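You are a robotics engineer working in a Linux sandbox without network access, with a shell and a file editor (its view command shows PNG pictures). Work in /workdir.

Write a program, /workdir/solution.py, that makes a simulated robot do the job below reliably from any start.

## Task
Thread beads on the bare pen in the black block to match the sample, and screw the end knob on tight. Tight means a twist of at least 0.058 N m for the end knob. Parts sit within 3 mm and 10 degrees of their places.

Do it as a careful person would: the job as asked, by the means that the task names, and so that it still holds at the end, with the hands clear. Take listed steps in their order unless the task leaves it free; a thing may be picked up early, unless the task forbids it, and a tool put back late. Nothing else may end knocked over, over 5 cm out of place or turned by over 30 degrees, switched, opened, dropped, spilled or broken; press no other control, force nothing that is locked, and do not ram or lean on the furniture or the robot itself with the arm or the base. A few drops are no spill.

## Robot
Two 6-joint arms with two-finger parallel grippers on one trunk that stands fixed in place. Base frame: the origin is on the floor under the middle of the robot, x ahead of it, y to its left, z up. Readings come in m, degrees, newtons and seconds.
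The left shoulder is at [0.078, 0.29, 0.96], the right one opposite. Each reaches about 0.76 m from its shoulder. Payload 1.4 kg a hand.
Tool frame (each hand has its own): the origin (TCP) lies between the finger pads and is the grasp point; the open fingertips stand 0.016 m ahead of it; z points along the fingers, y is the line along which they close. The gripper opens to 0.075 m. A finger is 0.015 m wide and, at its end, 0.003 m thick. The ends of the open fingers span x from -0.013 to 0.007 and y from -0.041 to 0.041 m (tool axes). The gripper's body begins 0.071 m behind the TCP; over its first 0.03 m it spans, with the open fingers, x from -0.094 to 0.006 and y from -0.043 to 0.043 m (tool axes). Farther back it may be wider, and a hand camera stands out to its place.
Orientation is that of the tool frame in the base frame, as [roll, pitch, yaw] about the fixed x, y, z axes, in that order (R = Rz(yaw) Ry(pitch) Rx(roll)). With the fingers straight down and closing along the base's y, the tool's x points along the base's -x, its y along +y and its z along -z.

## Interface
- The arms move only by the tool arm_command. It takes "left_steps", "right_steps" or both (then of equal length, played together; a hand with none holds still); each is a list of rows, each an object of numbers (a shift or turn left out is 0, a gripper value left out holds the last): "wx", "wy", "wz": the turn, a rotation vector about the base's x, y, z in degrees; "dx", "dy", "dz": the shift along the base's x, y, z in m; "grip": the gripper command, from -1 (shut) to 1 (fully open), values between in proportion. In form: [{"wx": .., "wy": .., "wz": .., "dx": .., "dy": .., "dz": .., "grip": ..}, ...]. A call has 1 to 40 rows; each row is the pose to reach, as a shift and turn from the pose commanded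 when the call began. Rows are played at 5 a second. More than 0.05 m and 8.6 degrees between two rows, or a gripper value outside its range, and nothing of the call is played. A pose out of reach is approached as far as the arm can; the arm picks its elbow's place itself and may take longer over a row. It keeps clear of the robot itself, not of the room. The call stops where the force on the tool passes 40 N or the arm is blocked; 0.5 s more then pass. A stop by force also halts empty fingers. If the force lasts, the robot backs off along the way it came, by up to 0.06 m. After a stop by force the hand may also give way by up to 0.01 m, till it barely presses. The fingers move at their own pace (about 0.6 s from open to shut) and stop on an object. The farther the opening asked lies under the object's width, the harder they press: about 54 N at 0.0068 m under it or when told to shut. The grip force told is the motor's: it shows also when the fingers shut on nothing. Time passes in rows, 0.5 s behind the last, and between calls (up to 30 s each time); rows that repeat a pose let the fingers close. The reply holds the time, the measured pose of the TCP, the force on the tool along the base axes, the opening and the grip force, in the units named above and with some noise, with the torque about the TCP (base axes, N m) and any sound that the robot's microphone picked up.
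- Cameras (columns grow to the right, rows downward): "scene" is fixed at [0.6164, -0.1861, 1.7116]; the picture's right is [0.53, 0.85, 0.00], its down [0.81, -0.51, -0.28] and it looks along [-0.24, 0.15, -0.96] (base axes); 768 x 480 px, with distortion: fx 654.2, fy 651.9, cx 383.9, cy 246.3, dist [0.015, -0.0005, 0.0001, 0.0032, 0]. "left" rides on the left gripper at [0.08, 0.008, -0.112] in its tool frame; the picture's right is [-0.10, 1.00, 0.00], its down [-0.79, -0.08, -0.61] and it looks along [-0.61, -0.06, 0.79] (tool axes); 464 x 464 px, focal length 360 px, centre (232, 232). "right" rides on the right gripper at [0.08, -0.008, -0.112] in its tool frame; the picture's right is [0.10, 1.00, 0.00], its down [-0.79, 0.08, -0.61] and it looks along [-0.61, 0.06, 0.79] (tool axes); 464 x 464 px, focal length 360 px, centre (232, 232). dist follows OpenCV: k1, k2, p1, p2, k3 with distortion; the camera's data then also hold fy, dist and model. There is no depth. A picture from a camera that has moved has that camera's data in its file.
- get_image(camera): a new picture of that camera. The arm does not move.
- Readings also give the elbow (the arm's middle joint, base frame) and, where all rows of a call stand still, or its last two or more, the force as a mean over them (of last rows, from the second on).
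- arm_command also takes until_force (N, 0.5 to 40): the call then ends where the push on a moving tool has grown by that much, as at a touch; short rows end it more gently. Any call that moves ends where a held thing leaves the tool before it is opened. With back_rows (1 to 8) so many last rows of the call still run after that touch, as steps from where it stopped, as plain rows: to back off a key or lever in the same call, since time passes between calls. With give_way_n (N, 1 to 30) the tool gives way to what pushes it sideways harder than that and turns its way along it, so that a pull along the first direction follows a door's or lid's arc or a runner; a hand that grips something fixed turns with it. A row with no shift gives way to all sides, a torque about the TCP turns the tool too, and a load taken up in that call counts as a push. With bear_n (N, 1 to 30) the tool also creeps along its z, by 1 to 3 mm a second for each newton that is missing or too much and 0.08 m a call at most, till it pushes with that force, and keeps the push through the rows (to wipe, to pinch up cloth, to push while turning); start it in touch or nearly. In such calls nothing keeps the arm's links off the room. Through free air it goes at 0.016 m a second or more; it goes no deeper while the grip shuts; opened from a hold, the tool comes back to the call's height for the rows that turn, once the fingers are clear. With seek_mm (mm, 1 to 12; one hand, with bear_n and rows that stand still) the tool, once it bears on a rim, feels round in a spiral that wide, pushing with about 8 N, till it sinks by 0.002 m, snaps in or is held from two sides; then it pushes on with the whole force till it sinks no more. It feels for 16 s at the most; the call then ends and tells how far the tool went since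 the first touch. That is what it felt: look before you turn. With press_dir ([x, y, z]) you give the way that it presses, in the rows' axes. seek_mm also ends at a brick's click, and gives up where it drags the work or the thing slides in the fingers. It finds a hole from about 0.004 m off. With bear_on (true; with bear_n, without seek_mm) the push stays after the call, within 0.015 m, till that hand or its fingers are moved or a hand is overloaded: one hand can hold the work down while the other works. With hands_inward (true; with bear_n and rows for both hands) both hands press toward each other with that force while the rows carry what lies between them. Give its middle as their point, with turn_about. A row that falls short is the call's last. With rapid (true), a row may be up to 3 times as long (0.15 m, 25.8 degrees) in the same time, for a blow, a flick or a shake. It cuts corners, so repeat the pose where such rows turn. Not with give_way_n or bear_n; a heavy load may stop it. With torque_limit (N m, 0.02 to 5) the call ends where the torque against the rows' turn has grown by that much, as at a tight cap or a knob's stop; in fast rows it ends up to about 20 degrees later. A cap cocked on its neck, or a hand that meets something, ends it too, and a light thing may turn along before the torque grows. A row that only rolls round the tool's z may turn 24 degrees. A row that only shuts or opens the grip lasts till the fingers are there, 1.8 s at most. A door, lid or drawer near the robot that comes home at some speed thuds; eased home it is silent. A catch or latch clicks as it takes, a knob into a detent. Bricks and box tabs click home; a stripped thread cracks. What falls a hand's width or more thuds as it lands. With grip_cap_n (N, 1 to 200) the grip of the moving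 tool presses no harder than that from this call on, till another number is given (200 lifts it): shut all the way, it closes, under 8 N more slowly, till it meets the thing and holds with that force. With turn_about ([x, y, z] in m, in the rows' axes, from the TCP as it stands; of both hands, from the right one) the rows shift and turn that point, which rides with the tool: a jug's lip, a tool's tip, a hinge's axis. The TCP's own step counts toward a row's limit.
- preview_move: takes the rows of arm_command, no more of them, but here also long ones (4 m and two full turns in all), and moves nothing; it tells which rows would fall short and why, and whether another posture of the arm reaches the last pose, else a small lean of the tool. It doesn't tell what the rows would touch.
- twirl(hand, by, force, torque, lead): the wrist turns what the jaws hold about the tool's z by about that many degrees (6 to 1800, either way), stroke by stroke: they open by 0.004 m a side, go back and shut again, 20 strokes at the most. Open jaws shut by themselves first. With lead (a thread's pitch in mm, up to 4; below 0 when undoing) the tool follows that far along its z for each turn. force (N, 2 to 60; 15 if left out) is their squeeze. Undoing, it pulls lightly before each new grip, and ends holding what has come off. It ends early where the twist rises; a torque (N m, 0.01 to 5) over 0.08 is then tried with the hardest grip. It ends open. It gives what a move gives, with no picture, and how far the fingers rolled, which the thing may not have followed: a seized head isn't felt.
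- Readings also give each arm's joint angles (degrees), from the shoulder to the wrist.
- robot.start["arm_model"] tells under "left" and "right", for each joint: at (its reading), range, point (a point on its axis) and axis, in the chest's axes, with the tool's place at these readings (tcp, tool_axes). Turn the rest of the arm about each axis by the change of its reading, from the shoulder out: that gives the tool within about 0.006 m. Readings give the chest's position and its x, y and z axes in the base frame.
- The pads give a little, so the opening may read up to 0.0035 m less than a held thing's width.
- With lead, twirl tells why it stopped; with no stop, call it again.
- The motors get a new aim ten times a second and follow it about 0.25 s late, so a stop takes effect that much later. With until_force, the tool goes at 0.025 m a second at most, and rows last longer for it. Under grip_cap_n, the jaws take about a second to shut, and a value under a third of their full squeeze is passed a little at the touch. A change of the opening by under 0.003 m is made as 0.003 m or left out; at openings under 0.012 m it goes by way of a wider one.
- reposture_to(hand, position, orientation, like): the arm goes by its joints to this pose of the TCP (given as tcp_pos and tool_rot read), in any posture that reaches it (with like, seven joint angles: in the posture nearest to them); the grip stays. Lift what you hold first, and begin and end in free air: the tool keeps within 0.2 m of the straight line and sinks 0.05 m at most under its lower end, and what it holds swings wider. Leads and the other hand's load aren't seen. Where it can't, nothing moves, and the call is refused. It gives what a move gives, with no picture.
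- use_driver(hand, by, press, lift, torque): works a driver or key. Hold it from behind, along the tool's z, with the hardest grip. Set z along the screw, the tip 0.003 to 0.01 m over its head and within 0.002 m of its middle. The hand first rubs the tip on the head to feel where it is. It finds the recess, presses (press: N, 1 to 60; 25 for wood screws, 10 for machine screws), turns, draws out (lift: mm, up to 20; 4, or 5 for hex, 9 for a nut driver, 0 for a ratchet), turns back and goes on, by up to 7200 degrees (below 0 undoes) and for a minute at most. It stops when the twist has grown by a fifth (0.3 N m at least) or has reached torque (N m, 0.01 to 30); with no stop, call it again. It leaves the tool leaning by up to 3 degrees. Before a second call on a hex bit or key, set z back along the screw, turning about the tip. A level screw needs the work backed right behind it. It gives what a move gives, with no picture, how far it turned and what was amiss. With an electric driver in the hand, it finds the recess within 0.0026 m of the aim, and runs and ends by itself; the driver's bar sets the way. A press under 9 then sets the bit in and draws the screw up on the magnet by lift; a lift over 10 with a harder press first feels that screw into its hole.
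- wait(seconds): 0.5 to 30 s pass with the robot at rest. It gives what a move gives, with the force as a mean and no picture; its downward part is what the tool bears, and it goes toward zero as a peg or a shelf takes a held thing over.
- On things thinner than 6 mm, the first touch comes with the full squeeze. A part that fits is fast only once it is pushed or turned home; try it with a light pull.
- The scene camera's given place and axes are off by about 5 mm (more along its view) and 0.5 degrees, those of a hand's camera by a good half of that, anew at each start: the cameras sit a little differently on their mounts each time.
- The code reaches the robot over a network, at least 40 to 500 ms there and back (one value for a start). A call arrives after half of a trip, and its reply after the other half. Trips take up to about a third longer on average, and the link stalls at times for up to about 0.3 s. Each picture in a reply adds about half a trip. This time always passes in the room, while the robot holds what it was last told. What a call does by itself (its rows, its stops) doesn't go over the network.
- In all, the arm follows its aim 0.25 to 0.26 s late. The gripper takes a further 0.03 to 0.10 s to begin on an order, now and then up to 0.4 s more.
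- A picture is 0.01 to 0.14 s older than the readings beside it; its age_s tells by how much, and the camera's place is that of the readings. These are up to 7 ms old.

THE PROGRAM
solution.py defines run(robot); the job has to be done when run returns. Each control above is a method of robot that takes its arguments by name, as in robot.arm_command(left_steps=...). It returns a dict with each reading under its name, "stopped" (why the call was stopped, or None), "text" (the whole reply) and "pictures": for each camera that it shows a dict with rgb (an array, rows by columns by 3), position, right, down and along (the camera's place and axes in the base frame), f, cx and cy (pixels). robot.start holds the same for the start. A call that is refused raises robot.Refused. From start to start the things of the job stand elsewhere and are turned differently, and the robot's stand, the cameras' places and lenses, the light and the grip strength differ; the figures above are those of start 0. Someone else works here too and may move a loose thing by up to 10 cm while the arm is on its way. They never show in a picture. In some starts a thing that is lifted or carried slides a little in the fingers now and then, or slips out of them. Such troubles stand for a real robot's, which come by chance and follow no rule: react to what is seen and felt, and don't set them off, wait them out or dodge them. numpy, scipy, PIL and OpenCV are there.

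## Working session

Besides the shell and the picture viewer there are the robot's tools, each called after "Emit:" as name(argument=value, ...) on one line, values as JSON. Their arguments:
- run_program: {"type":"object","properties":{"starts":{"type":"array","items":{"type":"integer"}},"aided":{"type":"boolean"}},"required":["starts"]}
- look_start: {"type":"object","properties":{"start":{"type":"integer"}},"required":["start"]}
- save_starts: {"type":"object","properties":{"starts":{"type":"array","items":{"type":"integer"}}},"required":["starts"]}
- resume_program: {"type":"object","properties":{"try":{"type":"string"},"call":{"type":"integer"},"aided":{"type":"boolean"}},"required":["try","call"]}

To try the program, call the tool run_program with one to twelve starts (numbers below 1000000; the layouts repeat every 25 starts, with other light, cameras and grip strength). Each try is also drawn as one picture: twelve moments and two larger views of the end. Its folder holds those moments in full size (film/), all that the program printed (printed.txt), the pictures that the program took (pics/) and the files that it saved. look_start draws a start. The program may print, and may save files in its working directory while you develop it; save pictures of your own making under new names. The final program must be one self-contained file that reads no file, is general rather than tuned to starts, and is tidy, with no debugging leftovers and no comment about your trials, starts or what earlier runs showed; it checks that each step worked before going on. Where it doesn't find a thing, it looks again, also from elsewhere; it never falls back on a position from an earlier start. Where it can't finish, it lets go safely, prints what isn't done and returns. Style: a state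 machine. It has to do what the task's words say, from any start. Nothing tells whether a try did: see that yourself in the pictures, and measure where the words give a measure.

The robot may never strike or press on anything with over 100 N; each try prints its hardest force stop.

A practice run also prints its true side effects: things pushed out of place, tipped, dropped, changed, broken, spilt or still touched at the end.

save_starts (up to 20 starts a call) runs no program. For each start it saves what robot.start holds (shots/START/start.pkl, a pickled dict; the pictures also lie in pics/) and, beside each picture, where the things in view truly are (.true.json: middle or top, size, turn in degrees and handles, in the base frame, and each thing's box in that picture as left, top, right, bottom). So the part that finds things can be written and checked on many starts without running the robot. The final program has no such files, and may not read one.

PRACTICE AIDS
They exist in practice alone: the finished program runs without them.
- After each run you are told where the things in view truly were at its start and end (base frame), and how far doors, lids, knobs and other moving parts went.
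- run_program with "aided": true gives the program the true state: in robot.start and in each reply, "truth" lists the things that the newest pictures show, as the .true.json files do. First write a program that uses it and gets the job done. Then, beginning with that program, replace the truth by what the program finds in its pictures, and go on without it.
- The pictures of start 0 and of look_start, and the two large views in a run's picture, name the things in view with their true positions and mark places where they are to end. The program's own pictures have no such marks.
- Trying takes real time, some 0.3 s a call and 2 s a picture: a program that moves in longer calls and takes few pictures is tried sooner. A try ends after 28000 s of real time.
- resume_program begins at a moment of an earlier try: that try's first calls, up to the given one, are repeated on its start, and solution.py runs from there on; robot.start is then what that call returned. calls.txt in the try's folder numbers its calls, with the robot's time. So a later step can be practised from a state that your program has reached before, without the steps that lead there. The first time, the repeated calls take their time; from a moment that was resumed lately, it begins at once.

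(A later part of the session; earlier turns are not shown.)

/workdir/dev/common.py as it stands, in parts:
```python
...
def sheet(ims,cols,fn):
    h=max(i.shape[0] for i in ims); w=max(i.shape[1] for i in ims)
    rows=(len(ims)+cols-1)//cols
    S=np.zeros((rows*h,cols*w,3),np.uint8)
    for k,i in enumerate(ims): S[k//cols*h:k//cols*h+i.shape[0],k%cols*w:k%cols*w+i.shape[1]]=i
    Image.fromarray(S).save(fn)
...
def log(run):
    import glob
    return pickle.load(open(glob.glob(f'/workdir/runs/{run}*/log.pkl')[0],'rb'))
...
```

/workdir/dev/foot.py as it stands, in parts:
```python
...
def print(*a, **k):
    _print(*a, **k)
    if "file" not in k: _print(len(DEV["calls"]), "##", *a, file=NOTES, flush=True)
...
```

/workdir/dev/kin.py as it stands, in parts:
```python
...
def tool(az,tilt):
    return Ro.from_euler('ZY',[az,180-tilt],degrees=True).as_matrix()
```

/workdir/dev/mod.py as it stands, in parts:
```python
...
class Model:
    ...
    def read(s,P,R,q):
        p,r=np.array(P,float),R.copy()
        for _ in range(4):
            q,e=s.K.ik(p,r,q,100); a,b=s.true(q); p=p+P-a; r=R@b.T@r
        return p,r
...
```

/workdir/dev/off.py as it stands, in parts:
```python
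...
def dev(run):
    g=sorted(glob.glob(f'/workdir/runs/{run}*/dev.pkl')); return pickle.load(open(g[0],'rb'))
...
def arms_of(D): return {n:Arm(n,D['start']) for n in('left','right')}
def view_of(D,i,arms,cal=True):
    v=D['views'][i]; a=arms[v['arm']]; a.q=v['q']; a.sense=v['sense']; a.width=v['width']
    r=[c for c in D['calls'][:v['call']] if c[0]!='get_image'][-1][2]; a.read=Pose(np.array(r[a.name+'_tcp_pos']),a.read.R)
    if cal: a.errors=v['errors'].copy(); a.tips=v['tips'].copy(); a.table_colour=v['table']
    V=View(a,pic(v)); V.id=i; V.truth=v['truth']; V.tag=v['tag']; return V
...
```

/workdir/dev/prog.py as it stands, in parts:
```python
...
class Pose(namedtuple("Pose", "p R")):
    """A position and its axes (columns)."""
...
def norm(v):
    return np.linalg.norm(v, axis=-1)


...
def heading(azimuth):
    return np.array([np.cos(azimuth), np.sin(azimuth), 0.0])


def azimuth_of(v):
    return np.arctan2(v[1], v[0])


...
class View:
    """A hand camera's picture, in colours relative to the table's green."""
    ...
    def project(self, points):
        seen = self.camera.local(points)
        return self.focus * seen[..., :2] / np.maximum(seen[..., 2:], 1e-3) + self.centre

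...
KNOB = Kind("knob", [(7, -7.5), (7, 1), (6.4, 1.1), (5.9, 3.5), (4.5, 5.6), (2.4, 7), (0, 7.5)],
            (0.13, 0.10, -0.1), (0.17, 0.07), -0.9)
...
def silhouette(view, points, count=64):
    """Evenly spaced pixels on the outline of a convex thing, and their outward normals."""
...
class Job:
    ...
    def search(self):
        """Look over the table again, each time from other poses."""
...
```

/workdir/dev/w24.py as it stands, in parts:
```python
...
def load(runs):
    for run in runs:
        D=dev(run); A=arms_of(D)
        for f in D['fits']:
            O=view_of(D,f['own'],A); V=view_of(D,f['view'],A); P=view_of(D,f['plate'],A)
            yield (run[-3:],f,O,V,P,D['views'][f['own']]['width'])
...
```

```bash
cd /workdir; grep -n "" runs/050_start420/notes.txt | sed -n '/gold is on the rod/,$p' | awk 'f{print} /teal is on/{f=1}' | cut -c1-170 | sed -n 20,150p
```

```text
206:253     land [ 1.1 -0.5  0.7] [ 1.1 -0.5  0. ]
207:254     land [-0.1  0.6 -0.6] [-0.   0.6  0. ]
208:255     land [0.5 0.2 0.1] [0.5 0.2 0. ]
209:257    82 part [ 0.6 -0.  -0.6] [-0.2  0.   0.5] 0.93 0.95
210:257   seated 78 teal [-4.3  0.3  1.1] 0.96
211:257    82 rod 4.1 0.066
212:257   seated 81 teal [-3.  -2.4  0.1] 0.92
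213:257    81 rod -3.6 0.130
214:257   miss 0.52 [-4.6 -0.1  5.4]
215:258     land [-0.3 -0.4  0.8] [-0.4 -0.4  0. ]
216:259     land [-0.7  0.2 -1.1] [-0.6  0.2  0. ]
217:260     land [-0.4  0.3  0. ] [-0.4  0.3  0. ]
218:261     land [ 1.  -0.6  0.3] [ 1.  -0.6  0. ]
219:262     land [-0.6  0.5 -0.7] [-0.6  0.5  0. ]
220:263     land [ 0.5 -0.2  0.3] [ 0.5 -0.2  0. ]
221:264     land [-0.8  0.1 -1. ] [-0.7  0.1  0. ]
222:266    84 part [ 0.5 -0.  -0.3] [-0.3  0.   0.2] 0.98 0.95
223:266   seated 78 teal [-4.3  0.3  1.1] 0.96
224:266    84 rod 4.0 0.059
225:266   seated 83 teal [-2.9 -2.3 -0.1] 0.92
226:266    83 rod -3.4 0.128
227:266   miss 0.68 [-4.2 -0.1  5.3]
228:267     land [-0.7  0.2 -0.8] [-0.6  0.1  0. ]
229:268     land [0.5 0.2 1.6] [0.4 0.3 0. ]
230:269     land [ 0.9 -0.2  0.4] [ 0.9 -0.2  0. ]
231:270     land [ 0.1 -0.3  0.2] [ 0.1 -0.3  0. ]
232:272    86 part [ 0.9 -0.1 -0.3] [-0.2  0.   0.1] 0.98 0.92
233:272   seated 78 teal [-4.3  0.3  1.1] 0.96
234:272    86 rod 3.8 0.061
235:272   seated 85 teal [-2.9 -2.3 -0.2] 0.89
236:272    85 rod -3.5 0.133
237:272   miss 0.35 [-4.6  0.2  5.3]
238:273   sunk [ -5.3   0.9 -12.5]
239:277   seated 87 gold [-3.7  0.3  2.5] 0.95
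240:277 ## the gold is on the rod
241:277   chose [539.6  89.5 747.5] left 0.0 20.0 35.0
242:281   sight 88 knob [543.7  86.1 747.5] 0.30 0.53 [-1.9  8.7]
243:282     land [-1.1  0.7 -1.5] [-0.6  0.5  0. ]
244:283     land [ 0.3 -0.1 -0.6] [ 0.5 -0.2  0. ]
245:284     touch 0.39 741.4 [-1.6, 1.0, 3.2]
246:285     touch 0.24 741.0 [-3.4, 2.1, 4.4]
247:286   sight 89 knob [545.5  85.5 748.5] 0.34 0.61 [0.8 3.9]
248:287     land [-1.1  0.1 -1.9] [-0.4 -0.2  0. ]
249:288     land [ 0.2  0.1 -0.9] [ 0.5 -0.   0. ]
250:289 ## pick: the fingers do not hold the knob
251:316   chose [449.9 142.2 747.5] left -40.0 25.0 35.0
252:320   sight 100 knob [446.5 140.2 747.5] 0.39 0.22 [-8.2  1.2]
253:321     land [ 0.2  1.4 -0.5] [0.4 1.3 0. ]
254:322     land [-0.1  0.1 -0.1] [-0.   0.1  0. ]
255:323     touch 0.49 741.9 [-0.6, -0.2, 3.4]
256:324     touch 0.14 741.5 [-2.5, 1.8, 4.6]
257:325   sight 101 knob [446.5 143.4 749. ] 0.44 0.95 [ 3.2 -2.2]
258:326     land [-0.6  1.1 -0.5] [-0.4  1.   0. ]
259:327 ## pick: the fingers do not hold the knob
260:353   chose [447.5 140.7 747.5] left 29.999999999999996 40.0 35.0
261:357   sight 112 knob [450.2 142.5 747.5] 0.58 0.93 [3.6 3.6]
262:358     land [0.4 1.5 0.6] [0.2 1.7 0. ]
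263:359     land [-0.4  0.2 -0.9] [ 0. -0.  0.]
264:360     touch 0.43 742.6 [-2.0, 0.9, 4.2]
265:361     touch 0.05 742.0 [-3.8, 1.4, 5.9]
266:362   sight 113 knob [440.7 142.  749.5] 0.56 0.09 [ 0.5 -5.2]
267:363     land [-0.4 -0.1 -0.7] [-0.  -0.3  0. ]
268:364 ## pick: the fingers do not hold the knob
269:390   chose [447.  143.6 747.5] right 0.0 35.0 35.0
270:393   sight 124 knob [447.8 146.  747.5] 0.47 0.32 [1.7 4. ]
271:394     land [ 2.1 -1.8 -2.1] [ 2.5 -1.3  0. ]
272:395     land [ 0.2 -0.4 -1.1] [ 0.4 -0.1  0. ]
273:396     touch 0.15 744.2 [-1.8, -2.3, 3.2]
274:397   sight 125 knob [446.8 145.5 747.5] 0.55 0.48 [ 1.2 -1. ]
275:398     land [-0.4 -1.9 -3.5] [ 0.4 -0.9  0. ]
276:399     land [-1.  -1.8 -3.8] [-0.1 -0.7  0. ]
277:400     land [-1.  -2.5 -3.3] [-0.2 -1.6  0. ]
278:401     land [-0.7 -1.8 -4. ] [ 0.2 -0.7  0. ]
279:402     land [-1.5 -2.8 -3.6] [-0.7 -1.8  0. ]
280:403     land [-1.2 -3.1 -3.3] [-0.5 -2.2  0. ]
281:404     land [-1.7 -3.6 -3. ] [-0.9 -2.7  0. ]
282:404 ## pick: the fingers do not get to the part
283:431   chose [446.8 143.  747.5] right -29.999999999999996 40.0 35.0
284:433   sight 136 knob [448.5 146.4 747.5] 0.53 0.57 [5.4 4.5]
285:434     land [-0.8  0.1 -2.8] [-0.3  0.8  0. ]
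286:435     land [ 0.1 -0.   0.3] [ 0.  -0.1  0. ]
287:436     touch 0.40 741.7 [-4.5, -5.7, 4.0]
288:437     touch -0.01 741.3 [-2.6, -2.4, 3.7]
289:438   sight 137 knob [444.4 143.2 748.8] 0.52 0.41 [-3.8 -2.8]
290:439     land [ 0.7 -1.3 -2.8] [ 1.3 -0.5  0. ]
291:440     land [-0.2  0.1 -0.4] [-0.1  0.2  0. ]
292:441 ## pick: the fingers do not hold the knob
293:468   chose [447.4 148.2 747.5] left -80.0 29.999999999999996 35.0
294:472   sight 148 knob [449.7 143.7 747.5] 0.27 1.31 [7.2 5.3]
295:472 ## pick: the knob is no longer where it was
296:500   chose [447.6 148.3 747.5] left 70.0 35.0 35.0
297:504   sight 159 knob [446.7 151.8 747.5] 0.45 0.34 [6.8 2.3]
298:505     land [ 0.3  1.5 -0.6] [0.5 1.3 0. ]
299:506     land [-0.6 -0.1 -0.8] [-0.2 -0.3  0. ]
300:507     touch 0.41 742.4 [-1.6, 0.5, 2.2]
301:508     touch 0.03 742.0 [-2.2, 1.6, 3.4]
302:509   sight 160 knob [443.3 149.2 749.5] 0.52 0.60 [ 1.5 -1.7]
303:510     land [-1.   0.5 -0.9] [-0.6  0.2  0. ]
304:511     land [-0.4 -0.4 -0.5] [-0.1 -0.5  0. ]
305:512 ## pick: the fingers do not hold the knob
306:518 ## not done: threading the knob, tightening the knob, the check against the sample
307:518 ## calls 518 views 161 real 721 cpu 50 rss 302 (-1, -1) (-1, -1)
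```

```bash
cd /workdir; cat dev/w61.py; cat dev/off.py | head -60
```

```text
from off import *
run=sys.argv[1]; ids=[int(x) for x in sys.argv[2:]]
D=dev(run); ims=[]
for i in ids:
    v=D['views'][i]; ims.append(lab(cv2.cvtColor(pic(v)['rgb'],cv2.COLOR_BGR2RGB)[...,::-1].copy(),'%d %s c%d'%(i,v['arm'],v['call'])))
sheet(ims,4,'a.png')
seen=set()
for v in [dict(truth=D['start']['truth'],call=0)]+D['views']:
    for t in v['truth'] or []:
        k=(t['name'],tuple(t['centre']),t.get('tilt'))
        if k not in seen: seen.add(k); print(v['call'],t['name'],np.array(t['centre'])*1e3,t.get('tilt'),t.get('yaw'))
import sys,glob,pickle,time; sys.path.insert(0,'/workdir/dev')
from prog import *
import prog
from common import sheet,crop,lab
np.set_printoptions(precision=2,suppress=True,linewidth=220)
def dev(run):
    g=sorted(glob.glob(f'/workdir/runs/{run}*/dev.pkl')); return pickle.load(open(g[0],'rb'))
def pic(v):
    p=dict(v['picture']); p['rgb']=cv2.imdecode(p['rgb'],1); return p
def arms_of(D): return {n:Arm(n,D['start']) for n in('left','right')}
def view_of(D,i,arms,cal=True):
    v=D['views'][i]; a=arms[v['arm']]; a.q=v['q']; a.sense=v['sense']; a.width=v['width']
    r=[c for c in D['calls'][:v['call']] if c[0]!='get_image'][-1][2]; a.read=Pose(np.array(r[a.name+'_tcp_pos']),a.read.R)
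    if cal: a.errors=v['errors'].copy(); a.tips=v['tips'].copy(); a.table_colour=v['table']
    V=View(a,pic(v)); V.id=i; V.truth=v['truth']; V.tag=v['tag']; return V
def things(D,n=None):
    T={}
    for t in [D['start'].get('truth',[])]+[v['truth'] or [] for v in D['views'][:n]]:
        for x in t: T[x['name'],tuple(x['centre'])]=x
    return list(T.values())
def half(im): return cv2.resize(im,None,fx=.5,fy=.5,interpolation=cv2.INTER_AREA)
STARTS=(100,101,103,108,110,112,117,119,120)
def calibrated(s):
    C=pickle.load(open('/workdir/dev/cal21.pkl','rb'))[s]; D=dev('021_start%d'%s); A=arms_of(D)
    for n,a in A.items(): a.errors,a.tips=C[n]
    return D,A,[view_of(D,i,A,0) for i in range(len(D['views']))]
```

```bash
cd /workdir/dev; python w61.py 050_start420 88 89 100 101 112 113 124 125 136 137 159 160 | grep -i "knob\|board" | head -30; python - <<'E'
from off import *
D=dev('050_start420')
for i,c in enumerate(D['calls']):
    if c[0]=='arm_command' and 'grip_cap_n' in c[1] and i>280:
        n='left' if 'left_steps' in c[1] else 'right'
        print(i+1,n,c[1][n+'_steps'][0]['grip'],c[2][n+'_gripper_width'],c[2][n+'_grasp_force'])
E
```

```text
0 end knob [534.  85. 748.] 0 165.0
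0 pin board [ 508. -116.  747.] 0 -107.0
0 pin board [429. 190. 747.] 0 -90.0
297 end knob [444. 136. 747.] 90 165.0
334 end knob [442. 135. 747.] 90 167.0
371 end knob [442. 137. 747.] 90 168.0
449 end knob [442. 142. 747.] 90 170.0
289 left -1.0 0.0 37.8
291 left -0.09333333333333327 0.0341 0.0
294 right 0.9973333333333332 0.0749 0.0
327 left -1.0 0.0161 55.8
329 left -0.09333333333333327 0.0341 0.1
332 right 0.9973333333333332 0.0749 0.2
364 left -1.0 0.0153 55.8
366 left -0.09333333333333327 0.0343 0.0
369 right 0.9973333333333332 0.0749 0.0
406 left 0.984 0.0744 0.0
408 right -0.06399999999999995 0.0351 0.0
441 right -1.0 0.0161 55.6
443 left 0.984 0.0744 0.1
445 right -0.09333333333333327 0.0341 0.2
474 left -0.05599999999999994 0.0354 0.0
477 right 0.9973333333333332 0.0749 0.2
512 left -1.0 0.0153 56.2
514 left -0.272 0.0273 0.0
518 right 1.0 0.0749 0.0
```

View /workdir/dev/a.png

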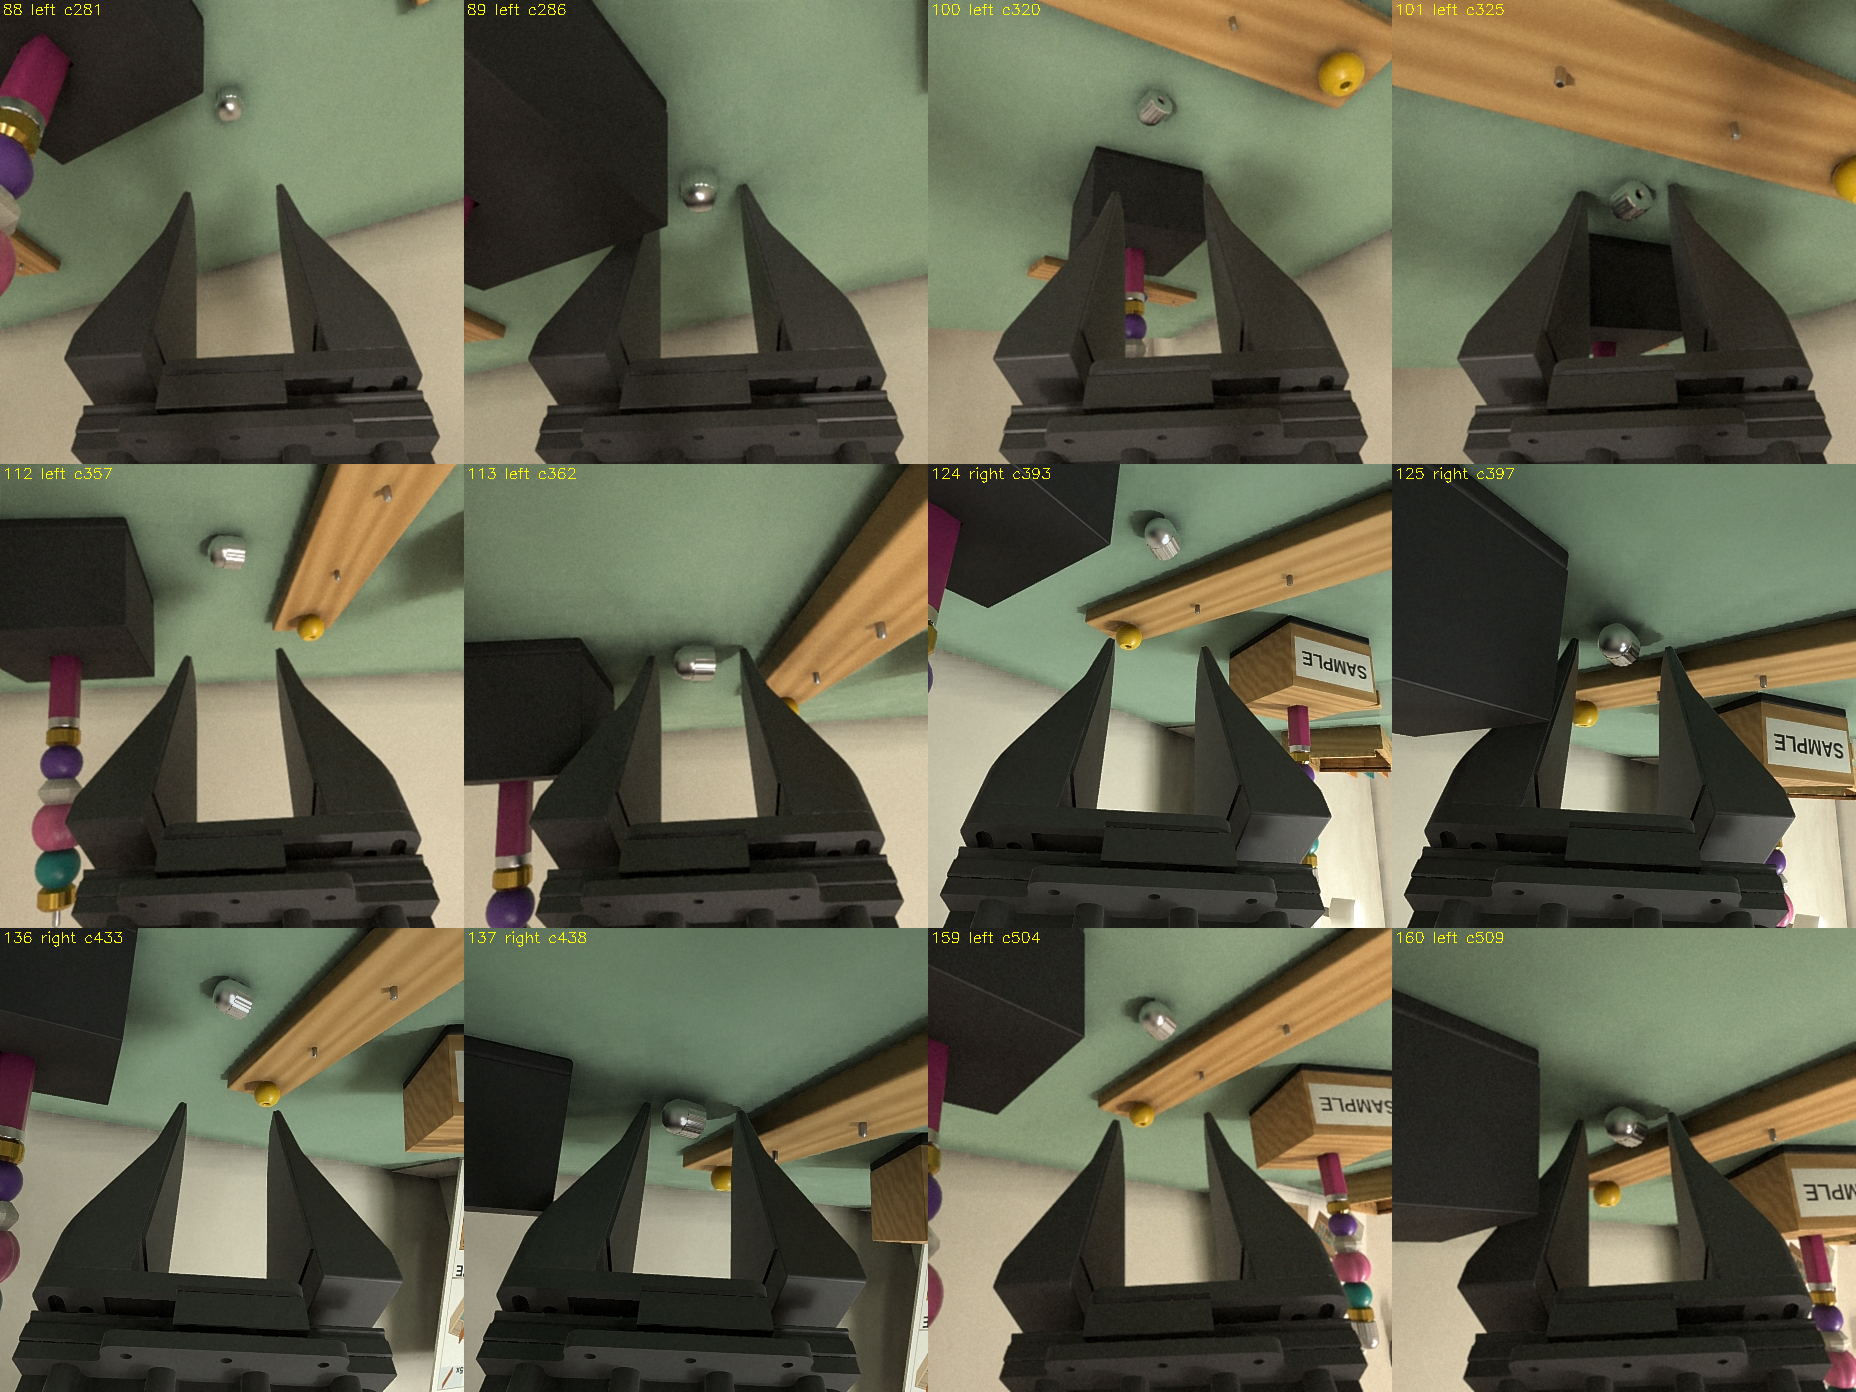

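```bash
cd /workdir; grep -B14 -A3 "do not hold" runs/050_start404/notes.txt | cut -c1-150; echo; grep -B14 -A3 "do not hold" runs/050_start422/notes.txt | cut -c1-150; echo; grep -B14 -A8 "passed its limit" runs/050_start410/notes.txt | cut -c1-150 | head -50
```

```text
87    32 rod -0.5 0.073
87   miss 0.08 [ 0.1 -1.   4. ]
88   sunk [ -1.4   0.1 -12. ]
92   seated 34 gold [-2.   0.3  0.7] 0.68
92 ## the gold is on the rod
92   chose [289.7 108.6 747. ] right 0.0 35.0 37.8
95   sight 35 purple [289.8 109.  747. ] 1.00 0.15 [0.  0.8]
96     land [ 1.9 -1.5 -0.7] [ 2.  -1.3  0. ]
97     land [-1.1  0.4  0.5] [-1.2  0.2  0. ]
98     touch 0.37 741.4 [-2.1, -4.4, 2.8]
99     touch 0.01 740.8 [-1.1, -1.5, 3.8]
100   sight 36 purple [288.9 106.5 747.8] 0.00 2.67 [-0.8 -1.8]
101     land [-0.7 -0.4 -1.5] [-0.4  0.2  0. ]
102     land [-0.  -0.6 -0.7] [ 0.1 -0.4  0. ]
103 ## pick: the fingers do not hold the purple
131   chose [330.   73.2 747. ] left 0.0 35.0 37.8
135   sight 47 purple [331.1  72.5 747. ] 1.00 0.19 [0.5 2. ]
136     land [-0.3  0.7 -1.4] [0.3 0.2 0. ]

203   seated 63 pink [-1.6  0.9 -0.2] 0.91
203    63 rod 3.0 0.071
203   miss 0.41 [-2.4  1.9  6. ]
204   sunk [ -3.1   1.3 -11.9]
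208   seated 65 teal [-2.2 -0.6 -1.7] 0.82
208 ## the teal is on the rod
208   chose [313.6 -52.4 744. ] right 0.0 40.0 34.800000000000004
212   sight 66 gold [314.1 -52.2 744. ] 1.00 0.06 [-0.3  0.7]
213     land [ 0.1 -0.4 -0.3] [ 0.3 -0.3  0. ]
214     land [-0.3 -0.3 -0.8] [0.1 0.  0. ]
215     touch 0.71 740.8 [-1.5, -1.7, 4.5]
216     touch 0.07 740.3 [-2.5, -3.4, 8.6]
217   sight 67 gold [306.5 -54.8 744.3] 0.00 2.52 [ 9.8 -4.7]
218     land [-1.1 -0.4 -0.4] [-0.9 -0.2  0. ]
219 ## pick: the fingers do not hold the gold
246   chose [376.4 -46.8 744. ] right -10.000000000000002 40.0 34.800000000000004
248   sight 78 gold [376.4 -46.1 744. ] 1.00 0.14 [1.5 0.7]
249     land [0.8 1.  0.5] [0.6 0.9 0. ]

256     touch 0.43 743.6 [-3.6, -1.6, 3.0]
257   raked [-40.1 -14.4   0.2]
258   chose [692.4 -61.3 744. ] right -20.0 48.0 34.800000000000004
261   sight 73 gold [717.2 -63.8 744. ] 0.33 0.82 [-11.8  23.8]
261 ## pick: the gold is no longer where it was
288   chose [711.6 -56.6 744. ] right -14.999999999999998 52.0 34.800000000000004
291   sight 84 gold [711.1 -55.7 744. ] 1.00 0.56 [ 2.4 -0.2]
292     land [-2.1 -0.  -5.3] [-0.8  0.6  0. ]
293     land [-0.7 -0.5 -0.9] [-0.5 -0.4  0. ]
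294     land [1.1 0.7 2.2] [0.4 0.4 0. ]
295     touch 0.51 738.6 [3.7, 1.8, 3.4]
296     touch -0.11 737.9 [0.6, -0.1, 3.7]
297   sight 85 gold [705.3 -56.5 741.9] 0.97 1.00 [ 0.5 -2.9]
298     land [-1.6 -2.2 -4.3] [-0.3 -1.6  0. ]
299 ##   !! 299 stopped in row 2 (right hand): the force on the tool passed its limit at 40 N (the readings are from after the stop); the commanded po
299 ## pick: the right arm stopped: stopped in row 2 (right hand): the force on the tool passed its limit at 40 N (the readings are from after the sto
326   chose [712.  -56.7 744. ] right -14.999999999999998 52.0 34.800000000000004
329   sight 96 gold [712.4 -55.1 744. ] 1.00 0.44 [3.6 1. ]
330     land [-1.1 -0.2 -2.6] [-0.4  0.1  0. ]
331     land [-0.1  0.4 -1.9] [0.5 0.6 0. ]
332     touch 0.46 738.8 [-1.4, -0.7, 3.0]
333     touch 0.42 737.8 [-12.3, -5.8, 5.8]
334     touch -0.02 737.7 [0.6, 0.7, 4.2]
335   sight 97 gold [705.4 -56.4 741.7] 0.98 0.93 [-0.2 -3.4]
```

```bash
cd /workdir; cat src/d_view.py
```

```text
# ---------------------------------------------------------------- pictures

class View:
    """A hand camera's picture, in colours relative to the table's green."""

    def __init__(self, arm, picture):
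        self.arm, self.q, self.sense = arm, arm.q, arm.sense
        self.read = Pose(arm.read.p, given_camera(picture).R @ arm.given_mount.R.T)
        self.rgb, self.focus = picture["rgb"], picture["f"]
        self.centre = np.array([picture["cx"], picture["cy"]]) - 0.5
        self.smooth = smooth = cv2.GaussianBlur(self.rgb.astype(np.float32), (0, 0), 0.6) + 1
        hsv = cv2.cvtColor(self.rgb, cv2.COLOR_RGB2HSV)
        green = cv2.inRange(hsv, (36, 30, 60), (80, 150, 255)) > 0
        if green.sum() > 4000 or arm.table_colour is None:
            arm.table_colour = np.median(smooth[green] if green.any() else smooth[0], axis=0)
        self.smooth_table = arm.table_colour
        logs = np.log(smooth / arm.table_colour)
        self.colour = np.dstack([logs[..., 0] - logs[..., 1], logs[..., 2] - logs[..., 1], logs.mean(axis=2)])
        self.table = np.float32((norm(self.colour[..., :2]) < 0.11) & (self.colour[..., 2] > -1.2))
        self.place()

    def place(self):
        self.tool = self.arm.true_pose(self.q, self.sense, self.read)
        self.camera = self.tool.times(self.arm.mount())

    def changed(self, earlier, point):
        """How surely each pixel differs from an earlier picture, matched to this one round a point."""
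        pixels = np.dstack(np.indices(self.table.shape)[::-1]) - self.project(point)
        ratio = np.log(self.smooth / np.maximum(sample(earlier.smooth, pixels + earlier.project(point)), 1))
        return np.clip(norm(ratio - np.median(ratio[norm(pixels) < 25], axis=0)) / 0.06 - 1, 0, 1)

    def mask(self, kind):
        return np.float32(kind.likeness(self.colour))

    def standing(self):
        """How surely each pixel shows something else than the table or a board, lit or in shadow."""
        return np.float32(np.clip(norm(self.colour[..., :2]) / 0.08 - 1, 0, 1) * (1 - WOOD.likeness(self.colour)))

    def project(self, points):
        seen = self.camera.local(points)
        return self.focus * seen[..., :2] / np.maximum(seen[..., 2:], 1e-3) + self.centre

    def pixels(self, length, point):
        """How large a length shows at a point."""
        return length * self.focus / norm(point - self.camera.p)

    def ray(self, pixel):
        slope = (np.asarray(pixel) - self.centre) / self.focus
        return unit(np.concatenate([slope, np.ones_like(slope[..., :1])], axis=-1)) @ self.camera.R.T

    def on_plane(self, pixel, point):
        """Where a pixel's ray meets the upright plane through a point that faces the camera."""
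        ray, facing = self.ray(pixel), flat(point - self.camera.p)
        return self.camera.p + ray * (facing @ facing) / (ray @ facing)

    def across(self, point):
        """The level direction that runs across the line of sight to a point."""
        return unit(np.cross(UP, point - self.camera.p))

    def at_height(self, pixel, height):
        ray = self.ray(pixel)
        return self.camera.p + ray * (height - self.camera.p[2]) / np.minimum(ray[..., 2:], -1e-3)


def sample(image, pixels):
    """The image's values at (rows of) pixels; zero outside it."""
    return cv2.remap(image, pixels.astype(np.float32), None, cv2.INTER_LINEAR)


class Kind:
    """A kind of part: its profile (radius, height about its middle, in mm) and its colour."""

    def __init__(self, name, profile, colour, spread, darkest=-1.6, floors=(0, BOARD)):
        self.name, self.colour, self.spread, self.darkest = name, np.array(colour), np.array(spread), darkest
        self.radius, self.half = np.max(profile, axis=0) * MM
        self.profile = np.array(profile) * MM
        self.levels = TABLE + np.array(floors) + self.half      # where its middle can be at rest
        self.points = np.vstack([radius * heading(a) + height * UP for radius, height in profile
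                                 for a in np.arange(24) * np.pi / 12]) * MM

    def oddness(self, colour):
        """How many spreads a hue lies off the kind's own."""
        return norm((colour[..., :2] - self.colour[:2]) / self.spread)

    def likeness(self, colour):
        near = np.clip(2.5 - 2 * self.oddness(colour), 0, 1)
        return near * np.clip(0.5 + 3 * (colour[..., 2] - self.darkest), 0, 1)


def ball(radius, half):
    return [(np.sqrt(radius ** 2 - z ** 2), z) for z in np.linspace(-half, half, 9)]


ROUND, FACETED = ball(8.4, 7), [(5.7, -5), (8.5, -1.3), (8.5, 1.3), (5.7, 5)]
BEADS = [Kind("gold", [(5, -4), (6.9, -2.5), (6.9, 2.5), (5, 4)], (0.36, -0.75, -0.3), (0.24, 0.33)),
         Kind("purple", ROUND, (0.53, 0.85, -0.4), (0.3, 0.42)),
         Kind("white", FACETED, (0.19, 0.10, 0.4), (0.10, 0.11), -0.45),
         Kind("pink", ball(10.8, 8.5), (0.80, 0.45, 0), (0.3, 0.2)),
         Kind("teal", ROUND, (-0.85, 0.13, -0.45), (0.5, 0.22)),
         Kind("blue", FACETED, (-0.22, 0.76, -0.45), (0.3, 0.38)),
         Kind("yellow", ROUND, (0.38, -1.35, -0.25), (0.25, 0.7))]
KNOB = Kind("knob", [(7, -7.5), (7, 1), (6.4, 1.1), (5.9, 3.5), (4.5, 5.6), (2.4, 7), (0, 7.5)],
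            (0.13, 0.10, -0.1), (0.17, 0.07), -0.9)
BARREL = Kind("barrel", [(6.5, -14), (6.5, 14)], (1.2, 0.72, -0.3), (0.48, 0.4), -2.2, [BLOCK])
WOOD = Kind("wood", [(0, 0)], (0.44, -0.3, 0), (0.14, 0.12))
PARTS = BEADS + [KNOB]


def silhouette(view, points, count=64):
    """Evenly spaced pixels on the outline of a convex thing, and their outward normals."""
    hull = cv2.convexHull(view.project(points).astype(np.float32))[:, 0]
    hull = np.vstack([hull, hull[0]])
    along = np.r_[0, np.cumsum(norm(np.diff(hull, axis=0)))]
    marks = np.linspace(0, along[-1], count, endpoint=False)
    rim = np.c_[np.interp(marks, along, hull[:, 0]), np.interp(marks, along, hull[:, 1])]
    tangents = unit(np.roll(rim, -1, axis=0) - np.roll(rim, 1, axis=0))
    return rim, tangents[:, ::-1] * [1, -1]


Fit = namedtuple("Fit", "pixel share")


def fit_outline(view, rim, normals, reach, mask, pull=0):
    """Shift an outline by up to `reach` pixels onto the edges round a mask; `pull` favours small shifts.

    Returns the shift and the share of the outline that was seen.
    """
    step = 0.2
    offsets = np.arange(-1.5 * reach - 4, 1.5 * reach + 4, step)
    strips = rim[:, None] + normals[:, None] * offsets[:, None]

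    def beside(image, pixels):
        return sample(image, strips + normals[:, None] * pixels)

    def best_shift(score, around, span):
        shifts = around + span * np.dstack(np.meshgrid(*[np.linspace(-1, 1, 21)] * 2)).reshape(-1, 2)
        places = np.dstack(np.broadcast_arrays((shifts @ normals.T - offsets[0]) / step, np.arange(len(rim))))
        values = sample(score, places)
        best = np.argmax(values.mean(axis=1) - pull * (norm(shifts - around) / span) ** 2)
        return shifts[best], values[best]

    outer, inner = beside(view.smooth, 0.7), beside(view.smooth, -0.7)
    edge = norm(outer - inner) / (0.05 * norm(outer + inner + view.smooth_table))
    depths = np.array([0.7, 1.5, 2.5]) * np.clip(np.ptp(rim[:, 0]) / 28, 1, 2)
    inside, outside = [np.mean([beside(np.float32(mask), side * depth) for depth in depths], axis=0) for side in (-1, 1)]
    outside = np.maximum(outside, 0)
    score = 0.6 * np.maximum(inside, 0) * edge / (1 + edge) + 0.4 * (inside - outside)
    shift, values = best_shift(score, np.zeros(2), reach)
    window = np.ones((1, round(3 / step)))
    crest = (edge / (0.3 + cv2.dilate(edge, window))) ** 2
    shift, _ = best_shift(crest * cv2.dilate(np.maximum(inside - outside, 0), window), shift, 2.5)
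    return Fit(shift, np.mean(values > 0.15))


def trace(view, kind, centre, reach, mask=None):
    """Find the pixel of a part's middle within `reach` pixels of where `centre` shows.

    The mask tells how much each pixel may belong to the part; by default its colour does.
    """
    rim, normals = silhouette(view, centre + kind.points)
    if kind is BARREL:                  # beads may hide its top
        shows = normals @ unit(view.project(centre + MM * UP) - view.project(centre)) < 0.5
        rim, normals = rim[shows], normals[shows]
    fit = fit_outline(view, rim, normals, reach, view.mask(kind) if mask is None else mask)
    return fit._replace(pixel=view.project(centre) + fit.pixel)


def beyond(pixels, rim):
    """Which pixels lie outside an outline."""
    return np.array([cv2.pointPolygonTest(np.float32(rim), pixel, True) < -1 for pixel in pixels.tolist()])


def find_held(view, plate, arm, kind, part):
    """How far from `part` a view shows what the other arm holds: the fingers first, then the part in them.

    The plate is the same view without the hand.
    """
    fingers = [arm.pose.at((FINGER_END + [0, arm.width / 2, 0]) * [1, side, 1]) for side in (-1, 1)]
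    fingers.sort(key=lambda finger: norm(finger[0] - view.camera.p))
    (near, out_near), (far, out_far), (rim, out) = [silhouette(view, points) for points in (*fingers, part + kind.points)]
    onward = unit(view.project(arm.pose.at(CORNER)) - view.project(arm.pose.at([-5 * MM, 0, 0])))
    normals = np.vstack([out_near, out_far])
    shows = np.r_[beyond(near, far), beyond(far, near) & beyond(far, rim)] & (normals @ onward > -0.5)
    face = np.median(sample(view.colour, (0.7 * near.mean(axis=0) + 0.3 * near)[None])[0], axis=0)
    new, odd = view.changed(plate, part - 15 * MM * UP), view.colour - face
    dark = new * np.clip(1.8 - 4 * odd[..., 2], 0, 1) * np.clip(3 - 10 * norm(odd[..., :2]), 0, 1)
    hand = fit_outline(view, np.vstack([near, far])[shows], normals[shows], view.pixels(6 * MM, part), dark)
    like, shows = view.mask(kind), beyond(rim, near)
    mask = like * new - 0.5 * (1 - like) * (1 - new)
    fit, wide = [fit_outline(view, rim[shows] + hand.pixel, out[shows], view.pixels(reach, part), mask, pull)
                 for reach, pull in ((4 * MM, 0.25), (10 * MM, 0))]
    if wide.share > fit.share + 0.3:    # it has slid in the fingers
        fit = wide
    note("  ", view.id, "part", 1e3 * (view.on_plane(view.project(part) + hand.pixel, part) - part), 1e3 * (view.on_plane(view.project(part) + fit.pixel, part) - part), "%.2f %.2f" % (hand.share, fit.share))
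    if hand.share + fit.share < 0.7:
        raise Trouble(f"the {view.arm.name} camera does not show the {kind.name} in the fingers")
    return view.on_plane(view.project(part) + hand.pixel + fit.pixel, part) - part


Sighting = namedtuple("Sighting", "view kind pixel share colour wood")


def examine(view, kind, centre, reach, mask):
    """Fit a standing part's outline; take its hue, and the brightness of its rim against the ground's."""
    pixel, share = trace(view, kind, centre, reach, mask)
    rim = silhouette(view, centre + kind.points)[0] - view.project(centre)
    rings = sample(view.colour, pixel + np.multiply.outer([0.3, 0.45, 0.6, 0.75, 1.6], rim))
    colour = np.median(rings[:3], axis=(0, 1))
    colour[2] = np.median(rings[3, :, 2]) - np.percentile(rings[4, :, 2], 65)
    return Sighting(view, kind, pixel, share, colour, WOOD.likeness(rings[4]).mean())


def spot(views, kind):
    """Whatever in some views looks like a standing part of one kind."""
    found = []
    for view in views:
        mask = view.mask(kind)
        _, _, stats, middles = cv2.connectedComponentsWithStats(np.uint8(cv2.GaussianBlur(mask, (0, 0), 1.2) > 0.35))
        for label in np.flatnonzero(stats[1:, 4] >= 12) + 1:
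            centre = view.at_height(middles[label], kind.levels[0])
            if not 0.06 < norm(centre - view.camera.p) < 0.9:
                continue
            rim = silhouette(view, centre + kind.points)[0]
            area, size = cv2.contourArea(rim.astype(np.float32)), np.ptp(rim, axis=0)
            if 0.2 < stats[label, 4] / area < 1.8 and np.all(stats[label, 2:4] <= 1.35 * size + 3):
                found.append(examine(view, kind, centre, 2 + 0.2 * size.max(), mask))
    return [each for each in found if each.share > 0.35]


def looks_like(kind, colour, share):
    nearest = min(PARTS, key=lambda each: norm((colour - each.colour) * [1, 1, 0.5]))
    if kind is KNOB:                    # its side mirrors the table, which spoils its hue and its outline
        return nearest is kind and kind.oddness(colour) < 1.2
    return kind is BARREL or (nearest is kind and kind.oddness(colour) < 1 and share > 0.55)


class Thing:
    """A part that was found: its kind and the place of its middle."""

    def __init__(self, kind, place, sightings=()):
        self.kind, self.place, self.sightings = kind, place, sightings
        self.raised = place[2] > kind.levels[0] + BOARD / 2


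def gather(sightings, kind, gate, least=3):
    """The things on which at least so many sightings of one kind agree within `gate` pixels."""
    things = []
    if len(sightings) < least:
        return things
    places = np.array([s.view.at_height(s.pixel, level) for level in kind.levels for s in sightings])
    votes = np.maximum(1 - np.transpose([norm(s.view.project(places) - s.pixel) / gate for s in sightings]) ** 2, 0)
    while True:
        best = votes.sum(axis=1).argmax()
        members = np.flatnonzero(votes[best])
        if len(members) < least:
            return things
        votes[:, members] = 0
        agreed = [sightings[i] for i in members]
        if looks_like(kind, np.median([s.colour for s in agreed], axis=0), np.median([s.share for s in agreed])):
            on_table = np.median([s.wood for s in agreed]) < 0.2
            things.append(Thing(kind, meet(agreed, kind.levels[0] if on_table else places[best, 2]), agreed))


def meet(sightings, height, slack=0.01 * MM):
    """The point within about `slack` of a height that lies nearest to the sightings' rays."""
    weight = (0.1 * DEG / slack) ** 2
    normal, pull = np.diag([0, 0, weight]), weight * height * UP
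    for s in sightings:
        ray, eye = s.view.ray(s.pixel), s.view.camera.p
        across = (np.eye(3) - np.outer(ray, ray)) / norm(s.view.at_height(s.pixel, height) - eye) ** 2
        normal, pull = normal + across, pull + across @ eye
    return np.linalg.solve(normal, pull)


def seen_empty(views, place):
    """In how many views there is only table at a place."""
    return sum(sample(view.table, view.project(place)[None, None]).item() > 0.9 for view in views)


def take_stock(views):
    """All the things that the views agree on, the best seen first, one to a place."""
    found = [thing for kind in PARTS + [BARREL]
             for thing in gather(spot(views, kind), kind, 3.5 if kind in BEADS else 6)]
    things = []
    for thing in sorted(found, key=lambda each: -sum(s.share for s in each.sightings)):
        own = sum(all(norm(s.view.project(other.place) - s.pixel) > s.view.pixels(other.kind.radius, other.place)
                      for other in things) for s in thing.sightings)
        if (own > max(2, 2 * seen_empty(views, thing.place))
                and all(norm(flat(thing.place - other.place)) > (0.05 if other.kind is BARREL else 0.014)
                        for other in things)):
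            things.append(thing)
    return things


def find_rod(views, foot, tip, lowest, reach):
    """How far across some like views the rod's tip lies from `tip`, and how clearly the rod shows."""
    side, offsets = views[0].across(tip), np.arange(-reach, reach, 0.1 * MM)
    part = (np.arange(lowest, tip[2] - 1.5 * MM, 0.5 * MM)[:, None, None] - foot[2]) / (tip[2] - foot[2])
    flank = ROD + 2.2 / views[0].pixels(1, tip)

    def ridges(view, start):
        lines = start + part * (tip - start + offsets[:, None] * side)
        left, *inner, right = [sample(view.smooth, view.project(lines + way * side)) / norm(view.smooth_table)
                               for way in (-flank, *np.linspace(-ROD, ROD, 7), flank)]
        ridge = np.mean([np.minimum(np.minimum(norm(each - left), norm(each - right)), 0.15) for each in inner], axis=0)
        return np.mean(ridge - 0.3 * np.minimum(norm(left - right), 0.2), axis=0)

    scores = [[ridges(view, foot + shift * MM * side) for view in views] for shift in range(-3, 4)]
    score = np.mean(scores, axis=1).max(axis=0)
    return offsets[score.argmax()], score.max()


def match(views, kind, centre):
    """How much the side of a threaded part that faces each view has the kind's colour."""
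    heights = np.linspace(-0.7, 0.7, 6) * kind.half
    radii = np.interp(heights, kind.profile[:, 1], kind.profile[:, 0])
    scores = []
    for view in views:
        facing = np.array([heading(azimuth_of(view.camera.p - centre) + a) for a in np.linspace(-0.5, 0.5, 5)])
        points = centre + radii[:, None, None] * facing + heights[:, None, None] * UP
        scores.append(kind.likeness(sample(view.colour, view.project(points))).mean())
    return np.mean(scores)


def read_stack(views, barrel):
    """The beads on a finished pen from the collar up, each with how well it matches."""
    length = round((TIP - COLLAR) / MM)
    scores = {(kind, foot): match(views, kind, flat(barrel) + (COLLAR + foot * MM + kind.half) * UP)
              for kind in BEADS for foot in range(-3, length)}
    stacks = []
    for start in range(-3, 4):
        best = {start: (0.0, [])}
        for foot in range(start, length):
            for kind in BEADS if foot in best else []:
                height, (total, stack) = round(2 * kind.half / MM), best[foot]
                if total + scores[kind, foot] * height > best.get(foot + height, (-1,))[0]:
                    best[foot + height] = (total + scores[kind, foot] * height, stack + [(kind, scores[kind, foot])])
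        stacks += [(total / (top - start), stack) for top, (total, stack) in best.items()
                   if length - 11 <= top - start <= length - 3]
    return max(stacks, key=lambda each: each[0])[1]
```

```bash
cd /workdir/dev; cat > w71.py <<'E'
# collect all knob sightings of pick into knobs.pkl
from off import *
import re
out=[]
for d in sorted(glob.glob('/workdir/runs/0[345]*_start*')):
    run=d.split('/')[-1]
    if int(run[:3])<36: continue
    try: N=open(d+'/notes.txt').read().split('\n')
    except Exception: continue
    L=[];place=None
    for l in N:
        m=re.search(r'chose \[(.*?)\]',l)
        if m: place=np.array(m.group(1).split(),float)/1e3; k=0
        m=re.search(r'sight (\d+) knob \[(.*?)\] (\S+) (\S+)',l)
        if m and place is not None:
            L.append((int(m.group(1)),k,place,np.array(m.group(2).split(),float)/1e3,float(m.group(3)))); k+=1
    if not L: continue
    try: D=dev(run)
    except Exception: continue
    A=arms_of(D)
    for i,k,place,est,share in L:
        if i>=len(D['views']): continue
        try: V=view_of(D,i,A)
        except Exception as e: print(run,e); break
        t=[t for t in V.truth or [] if t['name']=='end knob']
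        out.append(dict(run=run,id=i,k=k,place=place,est=est,share=share,rgb=V.rgb,camera=tuple(V.camera),tool=tuple(V.tool),focus=V.focus,centre=V.centre,table=V.smooth_table,truth=t[0] if t else None))
pickle.dump(out,open('knobs.pkl','wb')); print(len(out),sum(o['k']==0 for o in out))
E
python w71.py
```

```text
127 64
```

```bash
cd /workdir/dev; cat > kn.py <<'E'
from off import *
def mk(o):
    V=View.__new__(View); V.rgb=o['rgb']; V.focus=o['focus']; V.centre=o['centre']; V.camera=Pose(*o['camera']); V.tool=Pose(*o['tool']); V.id=o['id']
    V.smooth=smooth=cv2.GaussianBlur(V.rgb.astype(np.float32),(0,0),0.6)+1; V.smooth_table=o['table']
    logs=np.log(smooth/o['table']); V.colour=np.dstack([logs[...,0]-logs[...,1],logs[...,2]-logs[...,1],logs.mean(axis=2)])
    V.table=np.float32((norm(V.colour[...,:2])<0.11)&(V.colour[...,2]>-1.2)); return V
K=pickle.load(open('/workdir/dev/knobs.pkl','rb'))
def tile(V,places,label,r=30,s=3.5,im=None):
    c=V.project(places[0]); M=np.array([[s,0,r*s-s*c[0]],[0,s,r*s-s*c[1]]]); t=cv2.warpAffine(V.rgb if im is None else im,M,(int(2*r*s),)*2,flags=cv2.INTER_CUBIC).copy()
    for p,col in zip(places,[(255,0,0),(0,0,255),(255,255,0)]):
        rim=silhouette(V,p+KNOB.points,32)[0]
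        for x in rim: cv2.circle(t,tuple(np.int32(np.rint(M@np.r_[x,1]))),1,col,-1)
    cv2.putText(t,label,(2,12),0,0.4,(255,255,0),1); return t
E
cat > w72.py <<'E'
from kn import *
ims=[]
for o in K:
    if o['k']==int(sys.argv[1]):
        V=mk(o); az=heading(azimuth_of(V.tool.R[:,2]))
        ims.append(tile(V,[o['est']],'%s %.2f %.1f'%(o['run'][1:3]+'_'+o['run'][9:],o['share'],(o['est']-o['place'])@az*1e3),r=30 if sys.argv[1]=='0' else 35,s=3.3 if sys.argv[1]=='0' else 2.8))
sheet(ims[:63],9,'a.png')
E
python w72.py 0
```

```text
(no output)
```

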